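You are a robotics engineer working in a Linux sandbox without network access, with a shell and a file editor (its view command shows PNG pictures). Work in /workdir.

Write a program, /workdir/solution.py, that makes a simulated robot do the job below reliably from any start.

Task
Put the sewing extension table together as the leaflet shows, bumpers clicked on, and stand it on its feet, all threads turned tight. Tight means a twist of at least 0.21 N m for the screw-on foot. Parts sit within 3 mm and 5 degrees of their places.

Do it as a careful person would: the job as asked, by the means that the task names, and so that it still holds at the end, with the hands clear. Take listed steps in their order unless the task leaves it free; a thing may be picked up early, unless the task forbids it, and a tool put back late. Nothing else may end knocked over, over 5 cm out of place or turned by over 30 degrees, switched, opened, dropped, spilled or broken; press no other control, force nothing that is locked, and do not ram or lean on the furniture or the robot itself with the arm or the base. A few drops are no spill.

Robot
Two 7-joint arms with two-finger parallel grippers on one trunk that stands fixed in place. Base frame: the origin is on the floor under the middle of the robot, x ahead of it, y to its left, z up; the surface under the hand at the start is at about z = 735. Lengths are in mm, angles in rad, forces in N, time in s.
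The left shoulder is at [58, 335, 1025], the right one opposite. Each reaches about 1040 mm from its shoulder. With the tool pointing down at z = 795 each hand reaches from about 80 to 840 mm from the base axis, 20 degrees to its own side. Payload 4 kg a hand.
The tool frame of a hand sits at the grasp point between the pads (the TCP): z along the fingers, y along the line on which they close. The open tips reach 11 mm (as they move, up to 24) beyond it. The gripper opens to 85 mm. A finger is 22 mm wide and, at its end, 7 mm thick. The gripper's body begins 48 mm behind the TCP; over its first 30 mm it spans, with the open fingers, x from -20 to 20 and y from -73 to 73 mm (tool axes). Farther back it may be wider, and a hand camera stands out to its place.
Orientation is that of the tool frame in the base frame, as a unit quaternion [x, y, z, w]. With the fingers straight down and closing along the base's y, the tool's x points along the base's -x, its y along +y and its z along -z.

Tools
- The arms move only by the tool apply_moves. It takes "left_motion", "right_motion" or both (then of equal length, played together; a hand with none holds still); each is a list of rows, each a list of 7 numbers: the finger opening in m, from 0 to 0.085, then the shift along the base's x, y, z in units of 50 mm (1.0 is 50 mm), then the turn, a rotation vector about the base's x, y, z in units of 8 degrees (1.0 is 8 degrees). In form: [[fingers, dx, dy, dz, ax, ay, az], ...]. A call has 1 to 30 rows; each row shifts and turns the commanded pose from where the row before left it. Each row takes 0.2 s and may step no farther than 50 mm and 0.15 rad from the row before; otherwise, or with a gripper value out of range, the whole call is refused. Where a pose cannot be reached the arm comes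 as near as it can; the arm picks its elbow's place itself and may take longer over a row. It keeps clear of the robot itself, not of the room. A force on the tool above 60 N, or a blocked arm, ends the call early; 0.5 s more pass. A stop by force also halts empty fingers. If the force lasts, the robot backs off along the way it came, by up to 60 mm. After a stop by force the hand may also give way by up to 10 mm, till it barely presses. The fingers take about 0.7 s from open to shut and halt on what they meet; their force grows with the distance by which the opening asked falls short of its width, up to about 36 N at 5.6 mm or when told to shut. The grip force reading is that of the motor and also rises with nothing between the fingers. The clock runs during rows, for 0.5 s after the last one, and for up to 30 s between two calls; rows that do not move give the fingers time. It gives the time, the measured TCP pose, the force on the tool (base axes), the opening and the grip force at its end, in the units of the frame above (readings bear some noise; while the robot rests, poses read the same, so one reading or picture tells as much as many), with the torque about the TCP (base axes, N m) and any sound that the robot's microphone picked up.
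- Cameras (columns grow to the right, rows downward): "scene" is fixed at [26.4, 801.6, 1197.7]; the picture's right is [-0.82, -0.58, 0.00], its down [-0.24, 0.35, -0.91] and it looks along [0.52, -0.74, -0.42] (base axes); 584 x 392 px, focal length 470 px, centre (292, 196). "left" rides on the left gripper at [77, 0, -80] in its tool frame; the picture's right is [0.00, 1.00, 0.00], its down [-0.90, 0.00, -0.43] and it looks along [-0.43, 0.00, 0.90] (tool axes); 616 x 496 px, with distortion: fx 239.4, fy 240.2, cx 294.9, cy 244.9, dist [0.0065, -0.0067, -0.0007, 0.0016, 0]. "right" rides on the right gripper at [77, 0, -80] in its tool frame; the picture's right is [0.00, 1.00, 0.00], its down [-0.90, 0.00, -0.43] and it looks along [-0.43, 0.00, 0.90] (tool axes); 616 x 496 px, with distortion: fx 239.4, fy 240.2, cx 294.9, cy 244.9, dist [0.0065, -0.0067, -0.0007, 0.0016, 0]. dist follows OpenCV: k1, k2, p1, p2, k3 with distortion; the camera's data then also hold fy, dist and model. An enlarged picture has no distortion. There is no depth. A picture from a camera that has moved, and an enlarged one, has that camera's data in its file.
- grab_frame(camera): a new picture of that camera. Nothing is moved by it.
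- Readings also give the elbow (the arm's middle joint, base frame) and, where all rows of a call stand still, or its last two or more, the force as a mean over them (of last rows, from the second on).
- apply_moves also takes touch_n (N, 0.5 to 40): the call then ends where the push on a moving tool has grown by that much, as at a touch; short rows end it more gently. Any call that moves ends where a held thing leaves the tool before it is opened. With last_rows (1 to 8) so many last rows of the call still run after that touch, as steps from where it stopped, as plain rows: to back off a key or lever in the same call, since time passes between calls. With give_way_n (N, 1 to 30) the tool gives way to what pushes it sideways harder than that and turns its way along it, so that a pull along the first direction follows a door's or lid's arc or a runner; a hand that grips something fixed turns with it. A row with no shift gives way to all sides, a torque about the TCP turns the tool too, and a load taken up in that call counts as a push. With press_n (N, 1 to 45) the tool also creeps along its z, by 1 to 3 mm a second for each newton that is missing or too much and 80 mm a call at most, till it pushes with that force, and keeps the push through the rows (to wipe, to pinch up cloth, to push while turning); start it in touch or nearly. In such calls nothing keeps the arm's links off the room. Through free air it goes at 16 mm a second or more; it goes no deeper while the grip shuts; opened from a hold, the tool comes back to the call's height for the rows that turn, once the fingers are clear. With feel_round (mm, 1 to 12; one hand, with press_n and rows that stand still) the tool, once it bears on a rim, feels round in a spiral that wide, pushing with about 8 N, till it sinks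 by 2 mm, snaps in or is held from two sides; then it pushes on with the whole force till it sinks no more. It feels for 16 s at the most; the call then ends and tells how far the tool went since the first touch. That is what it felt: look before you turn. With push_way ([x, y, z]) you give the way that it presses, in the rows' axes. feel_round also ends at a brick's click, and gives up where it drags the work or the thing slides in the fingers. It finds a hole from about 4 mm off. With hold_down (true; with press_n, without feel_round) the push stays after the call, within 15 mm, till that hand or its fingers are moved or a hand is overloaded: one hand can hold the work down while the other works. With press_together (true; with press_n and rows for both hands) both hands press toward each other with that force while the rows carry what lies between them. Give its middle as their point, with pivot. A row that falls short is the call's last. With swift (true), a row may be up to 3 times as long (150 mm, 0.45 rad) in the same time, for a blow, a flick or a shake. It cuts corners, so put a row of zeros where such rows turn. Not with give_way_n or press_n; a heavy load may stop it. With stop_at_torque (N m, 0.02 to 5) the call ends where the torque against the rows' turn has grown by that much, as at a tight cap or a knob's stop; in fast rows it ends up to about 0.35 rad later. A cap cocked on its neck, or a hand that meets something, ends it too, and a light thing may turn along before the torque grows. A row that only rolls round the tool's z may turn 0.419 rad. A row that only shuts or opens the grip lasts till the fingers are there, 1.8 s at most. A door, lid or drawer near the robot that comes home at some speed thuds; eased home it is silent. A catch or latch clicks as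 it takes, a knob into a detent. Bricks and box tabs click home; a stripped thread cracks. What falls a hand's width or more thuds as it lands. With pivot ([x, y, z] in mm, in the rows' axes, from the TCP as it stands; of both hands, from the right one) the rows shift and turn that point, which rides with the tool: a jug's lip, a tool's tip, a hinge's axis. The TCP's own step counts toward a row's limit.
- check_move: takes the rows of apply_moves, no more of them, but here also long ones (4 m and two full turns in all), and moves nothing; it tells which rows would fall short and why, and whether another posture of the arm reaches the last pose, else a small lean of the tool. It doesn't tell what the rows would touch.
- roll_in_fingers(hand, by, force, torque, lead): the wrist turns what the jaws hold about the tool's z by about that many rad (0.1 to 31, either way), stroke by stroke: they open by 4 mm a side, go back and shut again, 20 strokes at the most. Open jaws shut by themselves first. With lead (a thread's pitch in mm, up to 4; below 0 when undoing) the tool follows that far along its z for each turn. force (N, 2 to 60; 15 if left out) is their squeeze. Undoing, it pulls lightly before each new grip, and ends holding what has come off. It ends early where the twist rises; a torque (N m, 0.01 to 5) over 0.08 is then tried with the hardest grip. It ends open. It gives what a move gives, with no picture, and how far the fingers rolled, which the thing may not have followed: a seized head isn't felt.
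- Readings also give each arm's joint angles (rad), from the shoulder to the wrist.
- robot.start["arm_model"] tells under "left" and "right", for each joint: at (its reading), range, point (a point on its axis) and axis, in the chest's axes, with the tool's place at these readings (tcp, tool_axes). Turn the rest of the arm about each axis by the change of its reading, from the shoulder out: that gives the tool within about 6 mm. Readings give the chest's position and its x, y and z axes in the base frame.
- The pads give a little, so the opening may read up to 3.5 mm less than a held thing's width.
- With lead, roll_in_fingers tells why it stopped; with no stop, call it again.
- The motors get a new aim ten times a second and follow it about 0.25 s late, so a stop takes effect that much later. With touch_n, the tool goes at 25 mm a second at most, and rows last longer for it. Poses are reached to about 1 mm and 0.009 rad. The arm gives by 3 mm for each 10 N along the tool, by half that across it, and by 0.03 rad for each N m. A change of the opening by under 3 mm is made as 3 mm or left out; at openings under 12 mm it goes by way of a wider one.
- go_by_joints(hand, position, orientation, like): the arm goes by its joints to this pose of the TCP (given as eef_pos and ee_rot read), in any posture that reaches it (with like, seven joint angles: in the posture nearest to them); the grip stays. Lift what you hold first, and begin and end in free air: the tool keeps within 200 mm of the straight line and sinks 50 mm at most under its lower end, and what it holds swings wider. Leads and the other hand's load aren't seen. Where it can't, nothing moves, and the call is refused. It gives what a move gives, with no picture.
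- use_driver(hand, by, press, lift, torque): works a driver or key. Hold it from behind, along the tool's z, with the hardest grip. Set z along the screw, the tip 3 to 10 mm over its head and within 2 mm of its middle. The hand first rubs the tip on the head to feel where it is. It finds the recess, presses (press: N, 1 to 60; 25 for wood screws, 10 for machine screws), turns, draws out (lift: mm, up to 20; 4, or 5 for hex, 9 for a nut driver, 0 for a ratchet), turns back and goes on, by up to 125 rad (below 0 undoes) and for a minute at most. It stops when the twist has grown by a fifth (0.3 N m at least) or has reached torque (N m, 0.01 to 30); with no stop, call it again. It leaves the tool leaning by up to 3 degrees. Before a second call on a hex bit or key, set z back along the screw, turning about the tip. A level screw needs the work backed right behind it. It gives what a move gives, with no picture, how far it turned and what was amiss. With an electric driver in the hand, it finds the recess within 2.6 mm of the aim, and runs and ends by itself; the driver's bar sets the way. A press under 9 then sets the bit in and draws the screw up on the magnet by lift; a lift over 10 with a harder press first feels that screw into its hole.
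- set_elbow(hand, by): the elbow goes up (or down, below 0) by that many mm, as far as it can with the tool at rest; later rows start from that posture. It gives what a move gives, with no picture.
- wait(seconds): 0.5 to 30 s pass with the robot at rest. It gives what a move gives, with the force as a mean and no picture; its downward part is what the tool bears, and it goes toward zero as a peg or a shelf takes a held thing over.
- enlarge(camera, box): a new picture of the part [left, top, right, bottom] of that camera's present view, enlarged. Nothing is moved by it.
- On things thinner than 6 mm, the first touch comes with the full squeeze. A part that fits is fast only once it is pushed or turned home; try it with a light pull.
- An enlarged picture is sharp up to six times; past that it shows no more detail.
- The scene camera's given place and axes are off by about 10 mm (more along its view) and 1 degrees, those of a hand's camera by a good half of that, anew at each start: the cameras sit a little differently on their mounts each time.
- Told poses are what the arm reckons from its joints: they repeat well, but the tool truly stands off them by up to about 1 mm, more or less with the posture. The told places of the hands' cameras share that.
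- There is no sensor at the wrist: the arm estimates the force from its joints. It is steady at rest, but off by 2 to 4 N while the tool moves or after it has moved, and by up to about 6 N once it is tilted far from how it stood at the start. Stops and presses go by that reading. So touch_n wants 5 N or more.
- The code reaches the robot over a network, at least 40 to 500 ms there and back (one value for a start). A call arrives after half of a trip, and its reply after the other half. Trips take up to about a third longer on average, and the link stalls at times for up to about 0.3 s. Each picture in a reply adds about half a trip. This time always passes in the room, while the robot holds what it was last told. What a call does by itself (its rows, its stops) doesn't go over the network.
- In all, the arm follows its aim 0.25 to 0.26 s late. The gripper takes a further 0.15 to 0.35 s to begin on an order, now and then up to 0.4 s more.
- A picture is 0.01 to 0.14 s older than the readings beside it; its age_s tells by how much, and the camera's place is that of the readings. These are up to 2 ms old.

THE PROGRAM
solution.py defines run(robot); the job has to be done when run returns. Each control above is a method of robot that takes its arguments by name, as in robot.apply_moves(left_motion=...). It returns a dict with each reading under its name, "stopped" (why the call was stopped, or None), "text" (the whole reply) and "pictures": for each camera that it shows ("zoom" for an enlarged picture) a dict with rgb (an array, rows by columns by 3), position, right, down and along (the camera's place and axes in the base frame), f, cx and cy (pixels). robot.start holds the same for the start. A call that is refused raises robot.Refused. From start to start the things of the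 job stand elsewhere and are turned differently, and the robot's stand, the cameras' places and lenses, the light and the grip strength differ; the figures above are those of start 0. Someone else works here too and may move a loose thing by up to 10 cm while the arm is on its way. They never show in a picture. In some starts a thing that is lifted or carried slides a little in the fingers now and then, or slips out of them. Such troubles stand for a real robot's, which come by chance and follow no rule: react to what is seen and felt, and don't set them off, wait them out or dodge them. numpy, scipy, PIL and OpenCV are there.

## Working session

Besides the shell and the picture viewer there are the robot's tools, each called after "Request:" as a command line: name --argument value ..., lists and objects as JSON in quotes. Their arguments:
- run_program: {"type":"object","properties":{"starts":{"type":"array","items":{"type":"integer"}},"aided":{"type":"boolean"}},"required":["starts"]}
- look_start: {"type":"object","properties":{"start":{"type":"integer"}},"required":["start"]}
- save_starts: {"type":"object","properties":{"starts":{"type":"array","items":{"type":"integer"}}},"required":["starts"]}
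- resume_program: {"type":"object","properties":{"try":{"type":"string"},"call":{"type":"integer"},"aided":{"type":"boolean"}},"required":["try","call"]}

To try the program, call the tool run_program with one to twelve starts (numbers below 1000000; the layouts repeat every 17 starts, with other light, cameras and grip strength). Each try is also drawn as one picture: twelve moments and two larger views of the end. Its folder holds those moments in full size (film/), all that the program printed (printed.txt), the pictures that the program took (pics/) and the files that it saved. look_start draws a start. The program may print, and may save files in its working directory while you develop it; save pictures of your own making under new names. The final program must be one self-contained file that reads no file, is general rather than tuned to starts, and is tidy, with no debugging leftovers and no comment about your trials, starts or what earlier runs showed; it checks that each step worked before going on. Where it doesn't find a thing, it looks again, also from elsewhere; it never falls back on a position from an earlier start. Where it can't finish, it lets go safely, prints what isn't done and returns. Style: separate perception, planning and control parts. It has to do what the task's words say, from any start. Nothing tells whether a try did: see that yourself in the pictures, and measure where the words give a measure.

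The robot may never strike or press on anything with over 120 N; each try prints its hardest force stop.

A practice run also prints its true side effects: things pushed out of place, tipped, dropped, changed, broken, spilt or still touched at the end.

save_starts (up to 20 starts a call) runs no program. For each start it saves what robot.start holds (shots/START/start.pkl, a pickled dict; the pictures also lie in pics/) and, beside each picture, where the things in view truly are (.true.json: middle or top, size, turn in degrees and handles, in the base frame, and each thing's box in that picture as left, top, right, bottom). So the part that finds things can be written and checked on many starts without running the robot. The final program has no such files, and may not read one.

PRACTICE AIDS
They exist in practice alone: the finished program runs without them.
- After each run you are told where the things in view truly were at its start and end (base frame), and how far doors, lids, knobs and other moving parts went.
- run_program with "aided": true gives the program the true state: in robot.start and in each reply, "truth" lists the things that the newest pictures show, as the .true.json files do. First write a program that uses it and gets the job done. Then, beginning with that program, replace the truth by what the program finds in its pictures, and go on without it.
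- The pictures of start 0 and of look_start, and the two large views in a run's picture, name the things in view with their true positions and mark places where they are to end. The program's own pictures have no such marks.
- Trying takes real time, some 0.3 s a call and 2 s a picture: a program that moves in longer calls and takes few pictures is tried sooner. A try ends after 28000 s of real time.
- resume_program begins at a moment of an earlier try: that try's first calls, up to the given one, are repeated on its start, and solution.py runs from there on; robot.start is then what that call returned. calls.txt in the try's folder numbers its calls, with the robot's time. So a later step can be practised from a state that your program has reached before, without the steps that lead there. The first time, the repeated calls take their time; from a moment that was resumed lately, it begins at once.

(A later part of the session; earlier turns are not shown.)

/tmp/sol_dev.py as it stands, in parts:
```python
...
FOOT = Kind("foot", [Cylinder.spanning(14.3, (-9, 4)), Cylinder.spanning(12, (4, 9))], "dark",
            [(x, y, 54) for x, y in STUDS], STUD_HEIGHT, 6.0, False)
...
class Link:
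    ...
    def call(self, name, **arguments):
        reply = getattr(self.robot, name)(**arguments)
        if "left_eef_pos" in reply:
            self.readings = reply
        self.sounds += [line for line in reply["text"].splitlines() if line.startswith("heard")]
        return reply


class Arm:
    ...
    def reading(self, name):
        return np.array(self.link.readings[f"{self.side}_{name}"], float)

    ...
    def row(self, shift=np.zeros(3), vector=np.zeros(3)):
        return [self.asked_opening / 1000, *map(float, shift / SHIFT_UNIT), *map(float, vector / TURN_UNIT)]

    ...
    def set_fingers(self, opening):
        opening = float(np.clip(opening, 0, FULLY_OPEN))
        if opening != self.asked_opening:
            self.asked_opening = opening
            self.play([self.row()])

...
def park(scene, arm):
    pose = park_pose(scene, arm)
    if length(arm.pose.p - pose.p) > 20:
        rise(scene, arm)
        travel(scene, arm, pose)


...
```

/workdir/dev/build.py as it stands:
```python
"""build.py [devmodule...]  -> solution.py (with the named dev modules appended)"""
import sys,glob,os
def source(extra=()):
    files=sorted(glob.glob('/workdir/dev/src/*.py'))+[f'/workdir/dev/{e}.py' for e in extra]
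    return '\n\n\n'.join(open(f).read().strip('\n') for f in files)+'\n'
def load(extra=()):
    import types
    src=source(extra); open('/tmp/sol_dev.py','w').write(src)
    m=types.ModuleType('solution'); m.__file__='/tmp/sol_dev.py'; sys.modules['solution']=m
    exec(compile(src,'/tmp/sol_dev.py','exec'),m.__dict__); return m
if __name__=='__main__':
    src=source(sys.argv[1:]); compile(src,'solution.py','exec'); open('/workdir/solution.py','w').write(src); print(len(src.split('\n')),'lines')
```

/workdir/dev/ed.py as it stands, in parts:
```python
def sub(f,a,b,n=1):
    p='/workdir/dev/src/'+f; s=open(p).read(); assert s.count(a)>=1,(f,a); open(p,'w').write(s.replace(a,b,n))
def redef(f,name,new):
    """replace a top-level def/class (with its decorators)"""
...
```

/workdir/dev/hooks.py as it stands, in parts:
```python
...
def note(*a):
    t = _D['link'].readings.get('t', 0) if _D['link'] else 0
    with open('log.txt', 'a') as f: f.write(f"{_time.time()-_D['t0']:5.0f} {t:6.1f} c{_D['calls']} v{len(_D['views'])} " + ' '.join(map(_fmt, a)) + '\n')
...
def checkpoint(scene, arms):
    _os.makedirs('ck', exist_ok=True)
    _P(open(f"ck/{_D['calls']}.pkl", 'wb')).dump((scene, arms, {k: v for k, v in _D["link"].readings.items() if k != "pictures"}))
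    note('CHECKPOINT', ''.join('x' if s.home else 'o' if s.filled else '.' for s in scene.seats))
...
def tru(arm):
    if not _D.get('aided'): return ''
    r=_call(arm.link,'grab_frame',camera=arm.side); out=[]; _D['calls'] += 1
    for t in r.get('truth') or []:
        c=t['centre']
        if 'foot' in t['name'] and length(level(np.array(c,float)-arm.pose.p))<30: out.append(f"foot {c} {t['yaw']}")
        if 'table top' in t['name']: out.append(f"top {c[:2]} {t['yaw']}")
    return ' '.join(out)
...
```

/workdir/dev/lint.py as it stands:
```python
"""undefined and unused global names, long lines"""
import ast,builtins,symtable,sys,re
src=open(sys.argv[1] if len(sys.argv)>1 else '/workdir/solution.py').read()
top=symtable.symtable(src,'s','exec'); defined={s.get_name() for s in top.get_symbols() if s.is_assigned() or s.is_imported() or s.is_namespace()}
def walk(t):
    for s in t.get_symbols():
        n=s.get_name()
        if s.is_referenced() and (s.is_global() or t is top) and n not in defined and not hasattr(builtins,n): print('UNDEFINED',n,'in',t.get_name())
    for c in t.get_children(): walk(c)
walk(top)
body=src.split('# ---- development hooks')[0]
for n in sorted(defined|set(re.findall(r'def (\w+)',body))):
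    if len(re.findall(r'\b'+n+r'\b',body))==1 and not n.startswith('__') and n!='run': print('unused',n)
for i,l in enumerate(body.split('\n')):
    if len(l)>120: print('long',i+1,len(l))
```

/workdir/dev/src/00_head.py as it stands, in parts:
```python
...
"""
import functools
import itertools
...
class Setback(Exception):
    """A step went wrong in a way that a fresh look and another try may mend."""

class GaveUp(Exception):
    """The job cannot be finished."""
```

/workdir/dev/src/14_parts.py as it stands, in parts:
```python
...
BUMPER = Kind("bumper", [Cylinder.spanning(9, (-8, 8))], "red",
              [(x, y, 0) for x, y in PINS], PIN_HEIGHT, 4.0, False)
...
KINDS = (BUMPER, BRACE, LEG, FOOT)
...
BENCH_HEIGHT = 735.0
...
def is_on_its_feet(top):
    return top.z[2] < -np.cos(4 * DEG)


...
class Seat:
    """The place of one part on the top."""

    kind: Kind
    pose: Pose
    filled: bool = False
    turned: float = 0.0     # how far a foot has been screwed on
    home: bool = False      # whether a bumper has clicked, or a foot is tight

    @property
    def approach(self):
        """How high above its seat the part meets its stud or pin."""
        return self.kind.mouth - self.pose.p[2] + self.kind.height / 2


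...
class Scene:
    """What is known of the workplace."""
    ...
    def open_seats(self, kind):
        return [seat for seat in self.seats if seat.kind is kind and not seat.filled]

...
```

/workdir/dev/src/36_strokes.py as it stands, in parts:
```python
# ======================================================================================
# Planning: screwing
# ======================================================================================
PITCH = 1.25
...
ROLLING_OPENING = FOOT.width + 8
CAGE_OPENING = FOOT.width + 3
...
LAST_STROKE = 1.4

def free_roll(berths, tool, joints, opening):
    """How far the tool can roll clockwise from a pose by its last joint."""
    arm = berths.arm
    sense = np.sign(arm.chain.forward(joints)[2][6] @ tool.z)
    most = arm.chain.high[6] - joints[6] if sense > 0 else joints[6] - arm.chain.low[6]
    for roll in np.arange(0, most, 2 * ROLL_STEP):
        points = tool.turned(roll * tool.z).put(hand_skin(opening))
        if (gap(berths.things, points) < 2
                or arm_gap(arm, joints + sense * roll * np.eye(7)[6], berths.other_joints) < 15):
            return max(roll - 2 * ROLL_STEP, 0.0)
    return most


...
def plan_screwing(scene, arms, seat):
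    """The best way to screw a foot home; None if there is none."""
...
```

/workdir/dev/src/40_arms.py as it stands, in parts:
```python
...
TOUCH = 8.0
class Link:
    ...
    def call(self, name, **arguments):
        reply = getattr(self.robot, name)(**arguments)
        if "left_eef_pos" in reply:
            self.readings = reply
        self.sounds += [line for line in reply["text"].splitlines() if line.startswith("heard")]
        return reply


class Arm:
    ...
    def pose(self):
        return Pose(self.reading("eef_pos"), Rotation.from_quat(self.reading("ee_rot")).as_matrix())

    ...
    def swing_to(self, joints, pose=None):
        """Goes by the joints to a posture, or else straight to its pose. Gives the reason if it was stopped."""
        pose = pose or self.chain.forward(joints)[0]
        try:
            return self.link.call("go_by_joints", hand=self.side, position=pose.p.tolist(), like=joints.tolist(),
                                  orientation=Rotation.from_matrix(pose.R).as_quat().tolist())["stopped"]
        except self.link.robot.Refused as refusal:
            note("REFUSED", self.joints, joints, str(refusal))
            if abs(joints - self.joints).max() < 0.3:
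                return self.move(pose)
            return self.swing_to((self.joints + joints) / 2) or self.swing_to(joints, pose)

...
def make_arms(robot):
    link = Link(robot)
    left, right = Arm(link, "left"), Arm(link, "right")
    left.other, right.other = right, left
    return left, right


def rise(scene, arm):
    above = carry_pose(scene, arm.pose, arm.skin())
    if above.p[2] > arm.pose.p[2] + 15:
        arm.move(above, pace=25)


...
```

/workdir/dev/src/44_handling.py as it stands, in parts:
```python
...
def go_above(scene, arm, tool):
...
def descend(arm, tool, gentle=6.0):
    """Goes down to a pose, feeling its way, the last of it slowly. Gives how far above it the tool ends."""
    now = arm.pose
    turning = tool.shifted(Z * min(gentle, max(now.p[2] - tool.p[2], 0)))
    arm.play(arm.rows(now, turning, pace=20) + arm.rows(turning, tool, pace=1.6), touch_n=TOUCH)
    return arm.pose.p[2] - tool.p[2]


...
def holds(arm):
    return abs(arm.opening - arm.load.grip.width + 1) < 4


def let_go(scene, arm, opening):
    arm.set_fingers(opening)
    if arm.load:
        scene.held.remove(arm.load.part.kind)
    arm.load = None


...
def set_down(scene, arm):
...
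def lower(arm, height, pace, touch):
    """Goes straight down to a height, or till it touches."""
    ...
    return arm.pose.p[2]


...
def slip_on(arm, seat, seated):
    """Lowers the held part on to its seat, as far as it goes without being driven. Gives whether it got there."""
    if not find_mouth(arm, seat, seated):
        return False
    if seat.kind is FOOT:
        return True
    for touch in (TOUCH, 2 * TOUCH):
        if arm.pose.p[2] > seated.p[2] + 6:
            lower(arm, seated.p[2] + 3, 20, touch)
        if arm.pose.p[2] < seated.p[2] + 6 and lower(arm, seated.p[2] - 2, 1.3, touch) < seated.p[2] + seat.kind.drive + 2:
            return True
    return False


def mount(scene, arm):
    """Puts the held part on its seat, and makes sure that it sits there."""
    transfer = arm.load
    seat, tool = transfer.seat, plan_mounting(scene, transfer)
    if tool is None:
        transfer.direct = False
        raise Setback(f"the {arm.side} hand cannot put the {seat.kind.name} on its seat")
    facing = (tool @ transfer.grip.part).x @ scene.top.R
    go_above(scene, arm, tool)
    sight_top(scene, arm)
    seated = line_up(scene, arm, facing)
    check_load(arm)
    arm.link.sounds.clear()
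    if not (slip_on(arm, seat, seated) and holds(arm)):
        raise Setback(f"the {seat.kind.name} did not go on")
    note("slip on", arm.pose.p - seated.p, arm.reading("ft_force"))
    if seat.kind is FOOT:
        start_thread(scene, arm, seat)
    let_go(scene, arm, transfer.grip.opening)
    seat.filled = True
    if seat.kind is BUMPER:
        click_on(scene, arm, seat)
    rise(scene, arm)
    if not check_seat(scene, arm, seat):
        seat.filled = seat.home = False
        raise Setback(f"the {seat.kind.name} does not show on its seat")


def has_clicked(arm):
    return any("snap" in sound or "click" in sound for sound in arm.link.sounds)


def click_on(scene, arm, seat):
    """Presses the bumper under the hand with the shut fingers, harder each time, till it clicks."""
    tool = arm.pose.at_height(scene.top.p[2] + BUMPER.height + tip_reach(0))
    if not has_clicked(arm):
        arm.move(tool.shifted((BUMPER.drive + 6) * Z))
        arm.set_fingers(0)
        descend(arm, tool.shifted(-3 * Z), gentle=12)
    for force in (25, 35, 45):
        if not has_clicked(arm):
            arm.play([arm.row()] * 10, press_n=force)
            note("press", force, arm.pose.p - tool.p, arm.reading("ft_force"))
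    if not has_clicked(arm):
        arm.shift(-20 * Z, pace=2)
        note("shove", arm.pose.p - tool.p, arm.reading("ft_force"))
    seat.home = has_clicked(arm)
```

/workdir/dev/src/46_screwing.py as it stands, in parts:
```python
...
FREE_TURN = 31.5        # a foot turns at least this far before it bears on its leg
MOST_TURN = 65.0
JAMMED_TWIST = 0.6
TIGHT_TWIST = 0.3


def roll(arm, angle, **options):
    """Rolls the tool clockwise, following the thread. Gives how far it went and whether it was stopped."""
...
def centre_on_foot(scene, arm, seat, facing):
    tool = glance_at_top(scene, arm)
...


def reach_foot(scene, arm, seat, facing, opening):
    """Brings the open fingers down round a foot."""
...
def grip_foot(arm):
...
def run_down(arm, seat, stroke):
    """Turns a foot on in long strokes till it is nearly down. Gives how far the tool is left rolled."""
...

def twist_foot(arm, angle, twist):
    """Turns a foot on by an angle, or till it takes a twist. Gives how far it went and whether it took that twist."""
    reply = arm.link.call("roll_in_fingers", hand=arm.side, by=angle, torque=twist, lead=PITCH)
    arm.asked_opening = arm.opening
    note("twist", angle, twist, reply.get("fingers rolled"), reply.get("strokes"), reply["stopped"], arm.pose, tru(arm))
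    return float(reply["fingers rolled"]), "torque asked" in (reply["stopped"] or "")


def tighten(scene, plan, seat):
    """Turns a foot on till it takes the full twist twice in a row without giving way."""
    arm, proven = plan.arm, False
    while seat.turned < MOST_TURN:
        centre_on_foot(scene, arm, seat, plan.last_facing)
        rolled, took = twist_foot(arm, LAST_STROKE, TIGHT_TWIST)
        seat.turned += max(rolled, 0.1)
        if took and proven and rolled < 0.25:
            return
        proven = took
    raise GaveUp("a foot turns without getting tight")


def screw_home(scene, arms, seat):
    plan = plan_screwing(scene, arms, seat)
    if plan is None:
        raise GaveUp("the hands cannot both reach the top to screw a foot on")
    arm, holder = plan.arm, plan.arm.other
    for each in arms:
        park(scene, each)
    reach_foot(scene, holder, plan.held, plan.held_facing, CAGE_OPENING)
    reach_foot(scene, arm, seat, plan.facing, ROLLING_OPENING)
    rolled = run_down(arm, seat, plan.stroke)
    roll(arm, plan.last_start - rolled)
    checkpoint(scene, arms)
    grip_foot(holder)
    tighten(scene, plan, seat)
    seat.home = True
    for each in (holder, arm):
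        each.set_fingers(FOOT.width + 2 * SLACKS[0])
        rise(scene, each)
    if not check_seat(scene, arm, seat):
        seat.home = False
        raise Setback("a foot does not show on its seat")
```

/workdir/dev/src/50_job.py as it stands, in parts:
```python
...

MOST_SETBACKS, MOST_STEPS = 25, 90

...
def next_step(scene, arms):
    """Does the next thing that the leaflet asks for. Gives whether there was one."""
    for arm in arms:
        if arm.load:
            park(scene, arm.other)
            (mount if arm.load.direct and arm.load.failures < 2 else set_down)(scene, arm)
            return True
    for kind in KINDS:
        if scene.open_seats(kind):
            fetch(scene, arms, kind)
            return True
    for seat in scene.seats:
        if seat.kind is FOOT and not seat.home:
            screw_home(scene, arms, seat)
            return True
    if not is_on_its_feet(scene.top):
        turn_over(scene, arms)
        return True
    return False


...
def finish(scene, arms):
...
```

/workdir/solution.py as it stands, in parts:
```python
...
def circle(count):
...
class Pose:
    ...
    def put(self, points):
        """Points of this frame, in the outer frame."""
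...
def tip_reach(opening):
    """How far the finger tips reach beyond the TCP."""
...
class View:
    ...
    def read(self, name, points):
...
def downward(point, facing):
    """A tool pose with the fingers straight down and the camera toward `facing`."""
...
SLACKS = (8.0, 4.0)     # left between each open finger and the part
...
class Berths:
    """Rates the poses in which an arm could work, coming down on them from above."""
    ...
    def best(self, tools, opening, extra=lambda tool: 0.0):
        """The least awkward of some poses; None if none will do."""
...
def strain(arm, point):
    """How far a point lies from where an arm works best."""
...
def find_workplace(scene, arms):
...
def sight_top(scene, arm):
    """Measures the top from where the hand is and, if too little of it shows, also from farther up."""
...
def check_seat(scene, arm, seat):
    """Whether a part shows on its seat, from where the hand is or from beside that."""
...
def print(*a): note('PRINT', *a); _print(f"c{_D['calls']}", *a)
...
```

```bash
cd /workdir; cat > dev/x5.py <<'EOF'
seat=[s for s in scene.seats if s.kind is FOOT][0]
plan = plan_screwing(scene, arms, seat)
arm, holder = plan.arm, plan.arm.other
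note('plan', arm.side, plan.stroke, plan.last_start, plan.facing, plan.held_facing, plan.last_facing)
for each in arms: park(scene, each)
reach_foot(scene, holder, plan.held, plan.held_facing, CAGE_OPENING)
reach_foot(scene, arm, seat, plan.facing, ROLLING_OPENING)
rolled = run_down(arm, seat, plan.stroke)
roll(arm, plan.last_start - rolled)
checkpoint(scene, arms)
grip_foot(holder)
note('grip', holder.reading('grip_force'), tru(arm))
def tw(angle,twist):
    centre_on_foot(scene, arm, seat, plan.last_facing)
    reply = arm.link.call("roll_in_fingers", hand=arm.side, by=angle, torque=twist, lead=PITCH)
    arm.asked_opening = arm.opening
    note("twist", angle, twist, reply.get("fingers rolled"), reply.get("strokes"), reply["stopped"], [l for l in reply['text'].split('\n') if l.startswith(('fing','strok'))], tru(arm))
    return bool(reply['stopped'])
def undo(a):
    centre_on_foot(scene, arm, seat, plan.last_facing)
    roll(arm,1.3); arm.set_fingers(0); roll(arm,-a); arm.set_fingers(ROLLING_OPENING); note('undone',tru(arm))
for i in range(5):
    if tw(1.4,0.3) and i>0: break
tw(1.4,0.3)
for t in (0.3,0.3,0.22,0.15,0.26,0.3):
    undo(1.1); tw(1.4,t); tw(0.7,t)
EOF
echo '{"try":"015_start27","call":653,"aided":true,"do":"/workdir/dev/x5.py"}' > dev/resume.json; python3 dev/build.py hooks; python3 dev/lint.py; ls runs/015_start27/ck | sort -n | tail -9
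```

```text
2655 lines
unused tru
long 911 122
long 1149 121
long 1272 122
long 1280 122
long 1491 122
long 1739 124
long 2265 123
long 2475 162
632.pkl
653.pkl
768.pkl
908.pkl
1000.pkl
1109.pkl
1146.pkl
1184.pkl
1223.pkl
```

Request:
resume_program --try "015_start27" --call 653 --aided true

```text
start 27: the program ran to its end; ended at 1651 s after 150 calls; force stops 0; side effects: ext foot3 is still touched; picture: runs/019_start27/film.png
truly, at the start (base frame, mm): extension table top middle [480.0, 150.0, 778.0], turned -90.0 degrees; table brace middle [480.0, 355.0, 748.0], turned -1.0 degrees; table brace middle [327.0, 71.0, 748.0], turned -84.0 degrees; table leg middle [618.0, 572.0, 758.0], turned 107.0 degrees; table leg middle [679.0, 11.0, 745.0], turned -98.0 degrees; table leg middle [378.0, 478.0, 767.0], turned -119.0 degrees; table leg middle [396.0, -201.0, 767.0], turned -126.0 degrees; red bumper middle [573.0, 582.0, 743.0], turned -90.0 degrees; red bumper middle [636.0, -289.0, 743.0], turned 42.0 degrees; screw-on foot middle [406.0, 573.0, 744.0], turned 13.0 degrees; screw-on foot middle [439.0, -129.0, 753.0], turned 67.0 degrees; screw-on foot middle [509.0, 523.0, 753.0], turned -29.0 degrees; screw-on foot middle [554.0, -231.0, 753.0], turned 45.0 degrees; assembly board middle [480.0, 150.0, 739.0], turned -90.0 degrees
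truly, at the end (base frame, mm): extension table top middle [488.0, 147.0, 778.0], turned -93.0 degrees; table brace middle [573.0, 141.0, 754.0], turned 87.0 degrees; table brace middle [403.0, 152.0, 754.0], turned -94.0 degrees; table leg middle [410.0, 277.0, 781.0], turned -61.0 degrees; table leg middle [565.0, 17.0, 781.0], turned 4.0 degrees; table leg middle [580.0, 266.0, 781.0], turned 146.0 degrees; table leg middle [395.0, 27.0, 781.0], turned 93.0 degrees; red bumper middle [513.0, 107.0, 758.0], turned 102.0 degrees; red bumper middle [457.0, 110.0, 758.0], turned 39.0 degrees; screw-on foot middle [565.0, 17.0, 818.0], turned 66.0 degrees; screw-on foot middle [410.0, 276.0, 813.0], turned -117.0 degrees; screw-on foot middle [396.0, 27.0, 818.0], turned 179.0 degrees; assembly board middle [480.0, 150.0, 739.0], turned -90.0 degrees
```

```bash
cd /workdir; grep -vE "  stopped| top <" runs/019_start27/log.txt | sed -E 's/the twist at the wrist rose to the torque asked for/TOOK/' | cut -c1-220
```

```text
 1211 1210.4 c653 v0 plan left 5.40 3.49 [-0.5  -0.87  0.  ] [1. 0. 0.] [0.76 0.64 0.  ]
 1275 1273.9 c670 v4 stroke 11.10 False [ 0.3 -0.2  0.1]
 1311 1295.9 c677 v4 stroke 16.50 False [0.2 0.9 0.1]
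 1346 1317.7 c684 v4 stroke 21.89 False [ 0.1 -0.4  0. ]
 1383 1339.5 c691 v4 stroke 27.28 False [ 0.4 -0.4 -0.1]
 1417 1359.9 c698 v4 stroke 31.50 False [ 0.2 -0.5  0.3]
 1418 1361.6 c699 v4 CHECKPOINT xxoooooooooo
 1421 1362.8 c701 v4 grip 29.8 top [482.0, 150.0] -91.0 foot [398.0, 277.0, 813.0] 28.0
 1445 1371.8 c705 v5 twist 1.40 0.30 1.40 2 None ['fingers rolled: 1.396', 'strokes: 2'] top [482.0, 151.0] -91.0 foot [399.0, 277.0, 813.0] -52.0
 1497 1391.3 c709 v6 twist 1.40 0.30 0.94 2 TOOK ['fingers rolled: 0.942', 'strokes: 2'] top [482.0, 150.0] -91.0 foot [399.0, 277.0, 813.0] -116.0
 1542 1408.0 c713 v7 twist 1.40 0.30 0.73 2 TOOK ['fingers rolled: 0.733', 'strokes: 2'] top [483.0, 150.0] -91.0 foot [400.0, 276.0, 813.0] -115.0
 1572 1418.0 c720 v8 undone top [483.0, 150.0] -91.0 foot [401.0, 276.0, 813.0] -53.0
 1617 1434.5 c724 v9 twist 1.40 0.30 0.72 2 TOOK ['fingers rolled: 0.716', 'strokes: 2'] top [483.0, 150.0] -91.0 foot [401.0, 277.0, 813.0] -106.0
 1656 1448.2 c728 v10 twist 0.70 0.30 0.04 2 TOOK ['fingers rolled: 0.035', 'strokes: 2'] top [484.0, 150.0] -91.0 foot [401.0, 277.0, 813.0] -113.0
 1683 1456.9 c735 v11 undone top [484.0, 150.0] -91.0 foot [402.0, 277.0, 813.0] -50.0
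 1728 1473.0 c739 v12 twist 1.40 0.30 0.72 2 TOOK ['fingers rolled: 0.716', 'strokes: 2'] top [484.0, 150.0] -91.0 foot [402.0, 277.0, 813.0] -103.0
 1768 1488.6 c743 v13 twist 0.70 0.30 0.44 2 TOOK ['fingers rolled: 0.436', 'strokes: 2'] top [484.0, 149.0] -91.0 foot [402.0, 276.0, 813.0] -117.0
 1796 1499.2 c750 v14 undone top [484.0, 149.0] -92.0 foot [403.0, 276.0, 813.0] -53.0
 1836 1514.6 c754 v15 twist 1.40 0.22 0.72 2 TOOK ['fingers rolled: 0.716', 'strokes: 2'] top [485.0, 149.0] -92.0 foot [404.0, 276.0, 813.0] -103.0
 1880 1530.6 c758 v16 twist 0.70 0.22 0.44 2 TOOK ['fingers rolled: 0.436', 'strokes: 2'] top [485.0, 149.0] -92.0 foot [404.0, 276.0, 813.0] -116.0
 1906 1540.2 c765 v17 undone top [485.0, 148.0] -92.0 foot [405.0, 276.0, 813.0] -53.0
 1947 1555.3 c769 v18 twist 1.40 0.15 0.73 2 TOOK ['fingers rolled: 0.733', 'strokes: 2'] top [485.0, 148.0] -92.0 foot [405.0, 277.0, 813.0] -104.0
 1988 1569.2 c773 v19 twist 0.70 0.15 0.14 2 TOOK ['fingers rolled: 0.14', 'strokes: 2'] top [485.0, 148.0] -92.0 foot [406.0, 276.0, 813.0] -116.0
 2012 1578.5 c780 v20 undone top [486.0, 148.0] -92.0 foot [406.0, 277.0, 813.0] -53.0
 2058 1596.2 c784 v21 twist 1.40 0.26 1.01 2 TOOK ['fingers rolled: 1.012', 'strokes: 2'] top [486.0, 148.0] -92.0 foot [406.0, 276.0, 813.0] -113.0
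 2096 1610.6 c788 v22 twist 0.70 0.26 0.00 2 TOOK ['fingers rolled: 0.0', 'strokes: 2'] top [486.0, 148.0] -93.0 foot [407.0, 276.0, 813.0] -115.0
 2119 1619.6 c795 v23 undone top [487.0, 147.0] -93.0 foot [408.0, 276.0, 813.0] -52.0
 2164 1636.2 c799 v24 twist 1.40 0.30 0.73 2 TOOK ['fingers rolled: 0.733', 'strokes: 2'] top [487.0, 147.0] -93.0 foot [409.0, 277.0, 813.0] -108.0
 2201 1650.6 c803 v25 twist 0.70 0.30 0.02 2 TOOK ['fingers rolled: 0.017', 'strokes: 2'] top [488.0, 147.0] -93.0 foot [410.0, 276.0, 813.0] -117.0
 2201 1650.6 c803 v25 END
```

```bash
cd /workdir
grep -hE "press|shove|heard.*(snap|click)" runs/01[235]_*/log.txt | cut -c1-140 | head -50; cat dev/ed.py; cat dev/lint.py
```

```text
  155  207.6 c90 v40   text heard: snap
  155  207.6 c90 v40 press 28 0.18  1294.0]
heard: snap
  156  216.3 c83 v37 press 28 1.71 44.3, -81.9, 1311.0]
  163  219.0 c84 v37   text heard: snap
  163  219.0 c84 v37 press 38 -1.19  1309.1]
heard: snap
  171  222.4 c86 v37   text heard: snap
  218  267.4 c116 v51 press 28 1.30 77.9, -85.1, 1288.1]
  226  270.2 c117 v51   text heard: snap
  226  270.2 c117 v51 press 38 -1.60  1286.2]
heard: snap
  155  201.5 c109 v45   text heard: snap
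  155  201.5 c109 v45 press 25 [ 0.6  -1.1  -1.01] [-7.9  3.9 24.3]
  244  288.3 c166 v67   text heard: snap
  244  288.3 c166 v67 press 25 [1.1  0.7  1.23] [-4.3 -4.6 25.9]
  297  338.1 c176 v63   text heard: snap
  297  338.1 c176 v63 press 25 [ 1.2   0.4  -0.39] [-6.4  5.2 24.7]
  458  503.5 c271 v98   text heard: snap
  458  503.5 c271 v98 press 25 [1.8  1.6  0.71] [-6.8 -6.5 25.9]
  153  211.7 c90 v36   text heard: snap
  153  211.7 c90 v36 press 25 [0.9  0.9  0.45] [-5.3 -7.5 24.6]
  225  276.8 c131 v50 press 25 [-0.1  -0.2   0.32] [-8.6  5.6 24.8]
  233  279.7 c132 v50   text heard: snap
  233  279.7 c132 v50 press 35 [ 0.2  -0.6  -0.48] [-11.2   5.9  35. ]
  157  225.1 c89 v36 press 25 [0.5 0.6 1.7] [-4.2 -8.8 25.1]
  164  227.9 c90 v36   text heard: snap
  164  227.9 c90 v36 press 35 [0.5 0.6 0.6] [ -6.6 -11.9  36.1]
  213  279.0 c121 v47   text heard: snap
  213  279.0 c121 v47 press 25 [1.   0.5  0.79] [-5.2 -7.8 23.7]
  172  208.3 c95 v38   text heard: snap
  172  208.3 c95 v38 press 25 [-0.3  -0.4   0.29] [-5.  -3.9 25.6]
  224  253.4 c125 v49   text heard: snap
  224  253.4 c125 v49 press 25 [0.5  0.7  0.42] [-5.6 -3.5 25.6]
  169  199.5 c96 v38   text heard: snap
  169  199.5 c96 v38 press 25 [0.4 0.  0.4] [-3.9 -4.8 24.9]
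  280  295.1 c151 v56   text heard: snap
  280  295.1 c151 v56 press 25 [ 0.   -0.2  -0.87] [-7.1  4.1 25.4]
  159  188.0 c92 v37   text heard: snap
  159  188.0 c92 v37 press 25 [ 0.2   0.2  -0.17] [-6.4  4.4 24.1]
  223  240.1 c131 v47   text heard: snap
  223  240.1 c131 v47 press 25 [1.1  0.6  0.53] [-7.9 -7.2 25. ]
  177  215.1 c96 v36   text heard: snap
  177  215.1 c96 v36 press 25 [-1.2  -0.4  -0.94] [-7.   3.5 26.2]
  231  261.5 c125 v46   text heard: snap
  231  261.5 c125 v46 press 25 [0.2  0.3  0.02] [-6.5 -5.9 24.7]
def sub(f,a,b,n=1):
    p='/workdir/dev/src/'+f; s=open(p).read(); assert s.count(a)>=1,(f,a); open(p,'w').write(s.replace(a,b,n))
def redef(f,name,new):
    """replace a top-level def/class (with its decorators)"""
    import ast
    p='/workdir/dev/src/'+f; s=open(p).read(); L=s.split('\n')
    n=[x for x in ast.parse(s).body if getattr(x,'name',None)==name][0]
    a=min([n.lineno]+[d.lineno for d in n.decorator_list])-1; b=n.end_lineno
    new=new.strip('\n').split('\n') if new else []
    open(p,'w').write('\n'.join(L[:a]+new+L[b+(0 if new else 2):]))
"""undefined and unused global names, long lines"""
import ast,builtins,symtable,sys,re
src=open(sys.argv[1] if len(sys.argv)>1 else '/workdir/solution.py').read()
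top=symtable.symtable(src,'s','exec'); defined={s.get_name() for s in top.get_symbols() if s.is_assigned() or s.is_imported() or s.is_namespace()}
def walk(t):
    for s in t.get_symbols():
        n=s.get_name()
        if s.is_referenced() and (s.is_global() or t is top) and n not in defined and not hasattr(builtins,n): print('UNDEFINED',n,'in',t.get_name())
    for c in t.get_children(): walk(c)
walk(top)
body=src.split('# ---- development hooks')[0]
for n in sorted(defined|set(re.findall(r'def (\w+)',body))):
    if len(re.findall(r'\b'+n+r'\b',body))==1 and not n.startswith('__') and n!='run': print('unused',n)
for i,l in enumerate(body.split('\n')):
    if len(l)>120: print('long',i+1,len(l))
```

```bash
cd /workdir; python3 - <<'EOF'
import sys; sys.path.insert(0,'dev')
from ed import *
# --- screwing
sub('46_screwing.py','''MOST_TURN = 65.0
JAMMED_TWIST = 0.6
TIGHT_TWIST = 0.3
''','''SURE_TURN = 42.0        # and should be tight by now
MOST_TURN = 70.0
JAMMED_TWIST = 0.6
TIGHT_TWIST, LEAST_TWIST = 0.28, 0.23
PROOFS = 3              # how often in a row a foot has to take the twist, as the arm only estimates it
''')
redef('46_screwing.py','twist_foot','''
def twist_foot(arm, seat):
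    """Turns a foot on by a short stroke, or till it takes the full twist. Gives whether it took that."""
    twist = TIGHT_TWIST if seat.turned < SURE_TURN else LEAST_TWIST
    reply = arm.link.call("roll_in_fingers", hand=arm.side, by=LAST_STROKE, torque=twist, lead=PITCH)
    arm.asked_opening = arm.opening
    seat.turned += max(reply["fingers rolled"], 0.5)
    note("twist", seat.turned, reply["fingers rolled"], reply["stopped"], tru(arm))
    if reply["stopped"] and "twist" not in reply["stopped"]:
        raise Setback(f"the tightening of a foot was stopped: {reply['stopped']}")
    return "torque asked for" in (reply["stopped"] or "")
''')
redef('46_screwing.py','tighten','''
def tighten(scene, plan, seat):
    proofs = 0
    while proofs < PROOFS:
        if seat.turned > MOST_TURN:
            raise GaveUp("a foot turns without getting tight")
        centre_on_foot(scene, plan.arm, seat, plan.last_facing)
        proofs = proofs + 1 if twist_foot(plan.arm, seat) else 0
''')
sub('46_screwing.py','''        raise GaveUp("the hands cannot both reach the top to screw a foot on")''','''        raise Setback("the hands cannot both reach the top to screw a foot on")''')
sub('46_screwing.py','''def screw_home(scene, arms, seat):
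''','''def screw_home(scene, arms, seat):
    """Screws a foot tight, while the other hand keeps the top in place by another foot."""
''')
# --- refusals
sub('00_head.py','''class GaveUp(Exception):''','''class Refusal(Setback):
    """The robot refused a call."""


class GaveUp(Exception):''')
sub('40_arms.py','''        reply = getattr(self.robot, name)(**arguments)
''','''        try:
            reply = getattr(self.robot, name)(**arguments)
        except self.robot.Refused as refusal:
            raise Refusal(f"the robot refused {name}: {refusal}") from None
''')
sub('40_arms.py','except self.link.robot.Refused as refusal:\n            note("REFUSED", self.joints, joints, str(refusal))','except Refusal:\n            note("REFUSED", self.joints, joints)')
# --- bumpers
sub('14_parts.py','''    home: bool = False ''','''    presses: int = 0        # how often a bumper has been pressed
    home: bool = False ''')
sub('44_handling.py','seat.filled = seat.home = False','seat.filled = False')
sub('44_handling.py','''    seat.filled = True
    if seat.kind is BUMPER:
''','''    seat.filled, seat.presses = True, 0
    if seat.kind is BUMPER:
''')
sub('44_handling.py','''    seat.home = has_clicked(arm)
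''','''    seat.home, seat.presses = has_clicked(arm), seat.presses + 1


def press_again(scene, arms, seat):
    """Goes back to a bumper that sits on its pin without having clicked."""
    arm, facing = plan_pressing(scene, arms, seat)
    if arm is None:
        raise Setback("no hand can reach the bumper")
    park(scene, arm.other)
    rise(scene, arm)
    arm.set_fingers(BUMPER.width + 2 * SLACKS[0])
    go_above(scene, arm, over_bumper(scene, seat, facing))
    sight_top(scene, arm)
    if descend(arm, over_bumper(scene, seat, facing), gentle=0) > 2:
        raise Setback("the fingers met something on their way to a bumper")
    arm.link.sounds.clear()
    click_on(scene, arm, seat)
    leave_seat(scene, arm, seat)
''')
sub('44_handling.py','''        click_on(scene, arm, seat)
    rise(scene, arm)
    if not check_seat(scene, arm, seat):
        seat.filled = False
        raise Setback(f"the {seat.kind.name} does not show on its seat")
''','''        click_on(scene, arm, seat)
    leave_seat(scene, arm, seat)


def leave_seat(scene, arm, seat):
    """Lifts the hand off a fitted part, and makes sure that the part has stayed."""
    rise(scene, arm)
    if not check_seat(scene, arm, seat):
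        seat.filled = False
        raise Setback(f"the {seat.kind.name} does not show on its seat")
''')
sub('44_handling.py','''        if arm.pose.p[2] < seated.p[2] + 6 and lower(arm, seated.p[2] - 2, 1.3, touch) < seated.p[2] + seat.kind.drive + 2:
''','''        if arm.pose.p[2] < height + 6 and lower(arm, height - 2, 1.3, touch) < height + seat.kind.drive + 2:
''')
sub('44_handling.py','''    for touch in (TOUCH, 2 * TOUCH):
        if arm.pose.p[2] > seated.p[2] + 6:
            lower(arm, seated.p[2] + 3, 20, touch)
''','''    height = seated.p[2]
    for touch in (TOUCH, 2 * TOUCH):
        if arm.pose.p[2] > height + 6:
            lower(arm, height + 3, 20, touch)
''')
s=open('dev/src/36_strokes.py').read()
s=s.replace('# Planning: screwing','# Planning: pressing and screwing')
s=s.replace('''def free_roll(''','''def over_bumper(scene, seat, facing):
    """The tool's pose with the finger tips a little above a bumper that is still to be pressed on."""
    return downward(scene.top.put(seat.pose.p) + Z * (BUMPER.height / 2 + BUMPER.drive + 6 + tip_reach(0)), facing)


def plan_pressing(scene, arms, seat):
    """The arm that is best able to press a bumper, and where its camera is to point; both None if neither is."""
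    for arm in sorted(arms, key=lambda arm: strain(arm, scene.top.put(seat.pose.p))):
        tool = Berths(scene, arm).best([over_bumper(scene, seat, facing) for facing in circle(12)], BUMPER.width)
        if tool is not None:
            return arm, tool.x
    return None, None


def free_roll(''',1)
open('dev/src/36_strokes.py','w').write(s)
# --- job
sub('50_job.py','MOST_SETBACKS, MOST_STEPS = 25, 90','MOST_SETBACKS, MOST_STEPS, MOST_PRESSES = 30, 120, 3')
sub('50_job.py','''    for kind in KINDS:
        if scene.open_seats(kind):
''','''    for seat in scene.seats:
        if seat.kind is BUMPER and seat.filled and not seat.home and seat.presses < MOST_PRESSES:
            press_again(scene, arms, seat)
            return True
    for kind in KINDS:
        if scene.open_seats(kind):
''')
redef('50_job.py','run','''
def stand_down(scene, arms):
    """Puts down whatever the hands still hold, and takes them clear."""
    for arm in arms:
        with contextlib.suppress(Setback):
            if arm.load and holds(arm):
                set_down(scene, arm)
        if arm.load and holds(arm):
            lower(arm, BENCH_HEIGHT, 20, TOUCH)
        let_go(scene, arm, max(arm.opening + 8, 40))
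        rise(scene, arm)
    for arm in arms:
        with contextlib.suppress(Setback):
            park(scene, arm)


def left_to_do(scene):
    """What is missing from the job, in words."""
    faults = [f"a {seat.kind.name} is not fitted" for seat in scene.seats if not seat.filled]
    for kind, fault in ((BUMPER, "a bumper has not clicked"), (FOOT, "a foot is not tight")):
        faults += [fault for seat in scene.seats if seat.kind is kind and seat.filled and not seat.home]
    if scene.top is None or not is_on_its_feet(scene.top):
        faults.append("the table does not stand on its feet")
    return faults


def run(robot):
    scene, arms = Scene(), make_arms(robot)
    try:
        find_workplace(scene, arms)
        finish(scene, arms)
    except (GaveUp, Setback) as reason:
        print(f"Giving up: {reason}.")
    finally:
        stand_down(scene, arms)
    faults = left_to_do(scene)
    print(f"Not done: {'; '.join(faults)}." if faults else "Done: the table is put together and stands on its feet.")
''')
sub('00_head.py','import functools','import contextlib\nimport functools')
EOF
cat > dev/final.py <<'EOF'
"""final.py -> solution.py without note()/checkpoint() lines"""
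import ast,sys
sys.path.insert(0,'/workdir/dev'); import build
src=build.source(); L=src.split('\n'); drop=set()
for n in ast.walk(ast.parse(src)):
    if isinstance(n,ast.Expr) and isinstance(n.value,ast.Call) and getattr(n.value.func,'id','') in('note','checkpoint'):
        drop|=set(range(n.lineno-1,n.end_lineno))
src='\n'.join(l for i,l in enumerate(L) if i not in drop); compile(src,'s','exec')
out=sys.argv[1] if len(sys.argv)>1 else '/workdir/solution.py'
open(out,'w').write(src); print(len(src.split('\n')),'lines')
# locals that are set and never read
for f in ast.walk(ast.parse(src)):
    if isinstance(f,ast.FunctionDef):
        st={n.id for n in ast.walk(f) if isinstance(n,ast.Name) and isinstance(n.ctx,ast.Store)}|{a.arg for a in f.args.args}
        ld={n.id for n in ast.walk(f) if isinstance(n,ast.Name) and isinstance(n.ctx,ast.Load)}
        if st-ld-{'_','self'}: print('unread',f.name,st-ld-{'_','self'})
EOF
python3 dev/final.py /tmp/final.py; python3 dev/lint.py /tmp/final.py; awk 'length>120{print NR": "$0}' /tmp/final.py
```

```text
2630 lines
long 917 122
long 1152 121
long 1275 122
long 1283 122
long 1494 122
long 1756 124
917:         best = max(itertools.product(best[0] + setbacks, best[1] + yaws * DEG), key=lambda guess: agreement(*guess).max())
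1152:         spare = 0.0 if scene.board is None else gap(placed([WALL], scene.board), arm.chain.shoulder[None] + 290 * X, 999)
1275:         for sign, offset, roll, lean in itertools.product((-1, 1), range(-90, 91, 30), (0, 8, -8, 15, -15), (0, 15, -15)):
1283:     for (pose, across), lean in itertools.product(ways, np.array([0, 15, -15, 30, -30, 38, -38, 45, -45, 52, -52]) * DEG):
1494:         options = [(grip.cost + each.cost(grip.tool, grip.opening), Transfer(each.arm, part, grip, seat, False, receiver))
1756:     parked, walls, postures, room = arm.other.chain.reach(park_pose(scene, arm.other)), scene.keep_off() + [TRUNK], [], 60.0
```

```bash
cd /workdir; cat dev/src/20_views.py dev/src/22_fitting.py
```

```text
# ======================================================================================
# Perception: cameras and pictures
# ======================================================================================

def told_pose(picture):
    return Pose(picture["position"], axes(np.array(picture["along"]), picture["right"]))


class Lens:
    def __init__(self, picture):
        self.focal = np.array([picture["f"], picture.get("fy", picture["f"])])
        self.centre = np.array([picture["cx"], picture["cy"]]) - 0.5
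        self.distortion = np.array(picture.get("dist", np.zeros(5)), float)
        self.size = np.array(picture["rgb"].shape[1::-1])

    def bend(self, flat):
        k1, k2, p1, p2, _ = self.distortion
        square = np.minimum(np.sum(flat ** 2, axis=-1, keepdims=True), 4)
        radial = square * (k1 + k2 * square) + 2 * (flat @ (p2, p1))[..., None]
        return flat * radial + square * np.array([p2, p1])

    def project(self, points):
        flat = points[..., :2] / np.maximum(points[..., 2:], 1e-3)
        return (flat + self.bend(flat)) * self.focal + self.centre

    def rays(self, pixels):
        seen = (pixels - self.centre) / self.focal
        flat = seen - self.bend(seen - self.bend(seen))
        return np.concatenate([flat, np.ones_like(flat[..., :1])], axis=-1)


class Camera:
    """A hand's camera: its told mount on the tool, and how far it truly sits off that."""

    def __init__(self, picture, tool):
        self.lens, self.error = Lens(picture), Pose()
        self.mount, self.samples = tool.inverse() @ told_pose(picture), 1
        self.white = np.ones(3, np.float32)

    def note(self, picture, tool):
        """Averages the noise of the readings out of the told mount."""
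        self.samples += 1
        mount = tool.inverse() @ told_pose(picture)
        self.mount = self.mount.shifted((mount.p - self.mount.p) / self.samples).turned(
            turn_of(mount.R @ self.mount.R.T) / self.samples)

    def pose(self, tool):
        return tool @ self.mount @ self.error


class View:
    """One picture, with the place of its camera and the pixels that the hands leave free."""

    def __init__(self, picture, camera, opening, other_hand):
        self.rgb, self.lens, self.camera = picture["rgb"], Lens(picture), camera
        self.told, self.opening, self.other_hand = told_pose(picture), opening, other_hand
        self.channels = {}

    @property
    def pose(self):
        return self.told @ self.camera.error

    @property
    def tool(self):
        return self.told @ self.camera.mount.inverse()

    def project(self, points):
        return self.lens.project(self.pose.take(points))

    def grain(self, points):
        """The width of a pixel at these points."""
        return np.maximum(self.pose.take(points)[..., 2], 1) / self.lens.focal[0]

    def channel(self, name):
        """A one-channel picture in which things of the named tint have high values."""
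        if name not in self.channels:
            self.channels[name] = self.free_pixels() if name == "free" else self.tinted(name)
        return self.channels[name]

    def tinted(self, name):
        red, green, blue = cv2.split(self.rgb.astype(np.float32) / self.camera.white)
        grey = (red + green + blue) / 3
        if name == "red":
            return (red - np.maximum(green, blue)) / (grey + 25)
        if name == "teal":
            return (np.minimum(green, blue) - red) / (grey + 12)
        if name == "dark":
            return -np.log(grey + 10)
        return grey / 100

    def free_pixels(self):
        mask = np.ones(self.lens.size[::-1], np.uint8)
        for tool, opening in ((self.tool, self.opening), self.other_hand):
            hand = self.pose.inverse() @ tool
            for patch in hand_patches(round(opening)):
                points = hand.put(patch)
                points = points[length(points[:, :2]) < 4 * points[:, 2]]
                if len(points) > 2:
                    cv2.fillConvexPoly(mask, cv2.convexHull(np.int32(self.lens.project(points).round())), 0)
        margin = 3 + 2 * int(self.lens.focal[0] / 150)
        return cv2.erode(mask, np.ones((margin, margin), np.uint8), borderValue=0).astype(np.float32)

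    def sample(self, name, pixels):
        grid = np.clip(pixels, -9, 9999).astype(np.float32).reshape(len(pixels), -1, 2)
        border = cv2.BORDER_CONSTANT if name == "free" else cv2.BORDER_REPLICATE
        values = cv2.remap(self.channel(name), grid, None, cv2.INTER_LINEAR, borderMode=border)
        return values.reshape(pixels.shape[:-1])

    def read(self, name, points):
        return self.sample(name, self.project(points))

    def sees(self, points):
        return self.read("free", points) > 0.99
# ======================================================================================
# Perception: fitting shapes to the edges in pictures
# ======================================================================================

FREE, FIXED = 1e3, 1e-6
PROPPED = (5, 5, 5, 0.3, 0.3, FIXED)
ON_A_FLOOR = (FREE, FREE, FIXED, FIXED, FIXED, 1)
LEAST_CONTRAST = {"light": 0.04, "dark": 0.08, "red": 0.1, "teal": 0.07}


def straight_edges(corners, step, trim):
    """Points and outward normals round an anticlockwise polygon, its corners left out."""
    corners = np.column_stack([corners, np.zeros(len(corners))])
    points, outward = [], []
    for a, b in zip(corners, np.roll(corners, -1, axis=0)):
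        run = spread(trim, length(b - a) - trim, step)
        points += list(a + run[:, None] * unit(b - a))
        outward += [np.cross(unit(b - a), Z)] * len(run)
    return np.array(points), np.array(outward)


def rectangle(x, y):
    return [(-x, -y), (x, -y), (x, y), (-x, y)]


@dataclass
class Slab:
    """A flat shape, known by the outline of the face that is turned to the camera."""

    points: np.ndarray
    outward: np.ndarray
    faces: tuple
    tint: str
    signed: bool        # whether it always has more of its tint than what lies round it
    with_walls: bool    # whether edges count that have their wall in view

    def edges(self, eye):
        """Points on the edges that show from the eye, their directions and outward normals."""
        return self.on_face(eye, self.with_walls | (np.sum((eye - self.points) * self.outward, axis=1) < 0))

    def on_face(self, eye, keep):
        face = max(self.faces) if eye[2] > np.mean(self.faces) else min(self.faces)
        return self.points[keep] + face * Z, np.cross(Z, self.outward[keep]), self.outward[keep]


class NearEdges(Slab):
    """The edges of a flat shape's face that have their wall in view, but only just."""

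    def edges(self, eye):
        wall = np.ptp(self.faces) * np.sum(unit(eye - self.points) * self.outward, axis=1)
        return self.on_face(eye, (0 < wall) & (wall < 2.5))


@dataclass
class Turned:
    """A round shape made of cylinders on one axis, known by its silhouette."""

    solids: list
    tint: str
    signed: bool = True

    def edges(self, eye):
        found, ring = [], circle(40)
        for solid in self.solids:
            radius, _, half = solid.half
            pieces = []
            for end in (-1, 1):
                rim = solid.pose.p + radius * ring + end * half * Z
                wall_shows = np.sum((eye - rim) * ring, axis=1) > 0
                keep = wall_shows != (end * (eye - rim)[:, 2] > 0)
                pieces.append(np.stack([rim, np.cross(Z, ring), ring + end * Z], axis=1)[keep])
            if length(level(eye)) > radius:
                aside = np.arccos(radius / length(level(eye)))
                count = int(2 * half * length(level(unit(eye))) / 2)
                heights = (np.arange(count) + 0.5) * 2 * half / max(count, 1) - half
                for normal in heading(np.arctan2(eye[1], eye[0]) + np.array([-aside, aside])):
                    side = solid.pose.p + radius * normal + heights[:, None] * Z
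                    pieces.append(np.stack(np.broadcast_arrays(side, Z, normal), axis=1))
            pieces = np.vstack(pieces)
            others = [other for other in self.solids if other is not solid]
            found.append(pieces[~hidden(others, eye, eye + 2 * (pieces[:, 0] - eye), 0)])
        return np.vstack(found).transpose(1, 0, 2)


def brace_shape():
    points, outward = straight_edges(rectangle(140, 11), 4, 3)
    holes = [x * X + BRACE_HOLE_RADIUS * circle(16) for x in BRACE_HOLES]
    return Slab(np.vstack([points] + holes), np.vstack([outward] + [-circle(16)] * 2), (-4, 4), "light", False, True)


TOP_OUTLINE = [(-150, -110), (150, -110), (150, -45), (50, -45), (50, 45), (150, 45), (150, 110), (-150, 110)]
TOP_SHAPE = Slab(*straight_edges(TOP_OUTLINE, 4, 16), (-PLATE, 0), "light", True, False)
BOARD_SHAPE = Slab(*straight_edges(rectangle(*BOARD_HALF), 10, 8), (-BOARD_THICKNESS, 0), "dark", True, False)
SHAPES = {kind: brace_shape() if kind is BRACE else Turned(kind.solids, kind.tint) for kind in KINDS}


@dataclass
class Sightings:
    """Edges that were found in one view: each is a plane through the camera's centre."""

    view: View
    points: np.ndarray      # on the shape, in its frame
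    planes: np.ndarray      # normals, in the camera's frame
    contrast: np.ndarray    # in units of the least that counts
    grain: np.ndarray
    sought: int
    swells: bool            # whether blur may have made the whole outline a pixel wider or narrower
    play: float = 0.0       # how far the edges may truly lie from where the shape has them

    def misses(self, pose):
        misses = np.sum(self.view.pose.take(pose.put(self.points)) * self.planes, axis=1)
        if self.swells and len(misses):
            misses -= np.clip(np.mean(np.percentile(misses, (25, 50, 75))), -self.grain, self.grain)
        return misses


def sight_edges(shape, pose, view, reach, screens):
    """Looks for the shape's edges within `reach` of where its pose puts them."""
    eye = view.pose.p
    local, along, outward = shape.edges(pose.take(eye))
    points = pose.put(local)
    if len(points) == 0:
        return None
    shows = view.sees(points)
    shows[shows] = ~hidden(screens, eye, points[shows] + 2 * unit(eye - points[shows]), 1.0)
    if shows.sum() < 5:
        return None
    local, points, along, outward = local[shows], points[shows], along[shows] @ pose.R.T, outward[shows] @ pose.R.T
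    pixels, grain = view.project(points), view.grain(points)
    tangent = unit(view.project(points + 0.1 * along) - pixels)
    normal = tangent[:, ::-1] * (1, -1)
    normal *= np.sign(np.sum((view.project(points + 0.1 * outward) - pixels) * normal, axis=1))[:, None]

    step, counts = np.maximum(reach / grain / 8, 0.6), np.arange(-13, 14)
    width = np.clip(1 / grain, 1, 4)[:, None, None] * np.array([-1, -0.5, 0, 0.5, 1])
    grid = (pixels[:, None, None] + normal[:, None, None] * (step[:, None] * counts)[..., None, None]
            + tangent[:, None, None] * width[..., None])
    profile = view.sample(shape.tint, grid).mean(axis=-1)
    slope = -5 * ndimage.gaussian_filter1d(profile, 1.4, axis=1, order=1)[:, 2:-2]
    slope = slope if shape.signed else abs(slope)
    before, here, after, counts = slope[:, :-2], slope[:, 1:-1], slope[:, 2:], counts[3:-3]
    nearness = np.exp(-(counts * step[:, None] / np.maximum(reach / grain, 2)[:, None]) ** 2)
    merit = np.sqrt(np.maximum(here, 0)) * nearness * (here >= before) * (here > after)
    best = np.arange(len(merit)), merit.argmax(axis=1)
    before, here, after = before[best], here[best], after[best]
    offset = counts[best[1]] + 0.5 * (before - after) / np.minimum(before - 2 * here + after, -1e-9)
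    good = (merit[best] > 0) & (here > LEAST_CONTRAST[shape.tint])
    found = (pixels + normal * (offset * step)[:, None])[good]
    planes = unit(np.cross(view.lens.rays(found), view.lens.rays(found + normal[good, ::-1] * (1, -1))))
    contrast = here[good] / LEAST_CONTRAST[shape.tint]
    return Sightings(view, local[good], planes, contrast, grain[good], len(points), isinstance(shape, Turned))


class Assembly:
    """The top in a given attitude, known by its outline and by the legs and bumpers that are on it."""

    PLAY = {LEG: 0.7, BUMPER: 0.3}

    def __init__(self, scene, attitude):
        parts = scene.fitted()
        upper = placed(scene.upper_solids(), attitude)
        self.pieces = [(TOP_SHAPE, attitude, upper, 0.0), (NearEdges(**vars(TOP_SHAPE)), attitude, upper, 0.3)]
        for part in parts:
            if part.kind in self.PLAY:
                others = TOP_SOLIDS + [solid for other in parts if other is not part for solid in other.solids()]
                self.pieces.append((SHAPES[part.kind], attitude @ part.pose, placed(others, attitude),
                                    self.PLAY[part.kind]))

    def sight(self, pose, view, reach, screens):
        for shape, place, others, play in self.pieces:
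            found = sight_edges(shape, pose @ place, view, reach, list(screens) + placed(others, pose))
            if found:
                found.points, found.play = place.put(found.points), play
                yield found


def sight(shape, pose, views, reach, screens):
    if isinstance(shape, Assembly):
        return [found for view in views for found in shape.sight(pose, view, reach, screens)]
    return [found for found in (sight_edges(shape, pose, view, reach, screens) for view in views) if found]


@dataclass
class Fit:
    pose: Pose
    match: float = 0.0      # the share of the edges in view that were found where the pose puts them
    contrast: float = 0.0   # their mean contrast, in units of the least that counts
    count: int = 0
    doubt: float = FREE     # how loosely the edges pin down the shape's middle


def fit_shape(shape, guess, views, reaches, freedom, screens=(), camera=None):
    """Moves a shape from a guess until its edges lie on those in the pictures.

    `freedom` is how far it may shift and turn along its own axes. A camera that is given has its
    mounting error fitted too.
    """
    stiffness = np.diag(np.r_[freedom, [8, 8, 8, 0.03, 0.03, 0.03] if camera else []] ** -2.0)
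    change = np.r_[np.zeros(6), np.r_[camera.error.p, turn_of(camera.error.R)] if camera else []]
    pose = guess
    for reach in reaches:
        sightings = sight(shape, pose, views, reach, screens)
        if not sightings:
            return Fit(pose)
        for _ in range(3):
            normal, pull = stiffness.copy(), -stiffness @ change
            for s in sightings:
                eye, points, misses = s.view.pose, pose.put(s.points), s.misses(pose)
                planes = s.planes @ eye.R.T
                slopes = [planes @ guess.R, np.cross(points - pose.p, planes) @ guess.R]
                if camera:
                    slopes += [-s.planes, -np.cross(eye.take(points), s.planes)]
                slopes = np.hstack(slopes)
                weights = 0.1 / (np.maximum(reach / 5, 0.08 + 0.25 * s.grain + s.play) ** 2 + misses ** 2)
                normal += slopes.T @ (slopes * weights[:, None])
                pull -= slopes.T @ (weights * misses)
            change += np.linalg.solve(normal, pull)
            pose = guess @ Pose(change[:3], turn(change[3:6]))
            if camera:
                camera.error = Pose(change[6:9], turn(change[9:]))
    near = [abs(s.misses(pose)) < 0.45 + 0.5 * s.grain + s.play for s in sightings]
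    count, sought = sum(n.sum() for n in near), sum(s.sought for s in sightings)
    contrast = sum(np.sqrt(s.contrast[n]).sum() for s, n in zip(sightings, near))
    doubt = np.sqrt(np.linalg.eigvalsh(np.linalg.inv(normal)[:3, :3]).max())
    return Fit(pose, count / sought, (contrast / sought) ** 2, int(count), doubt)
```

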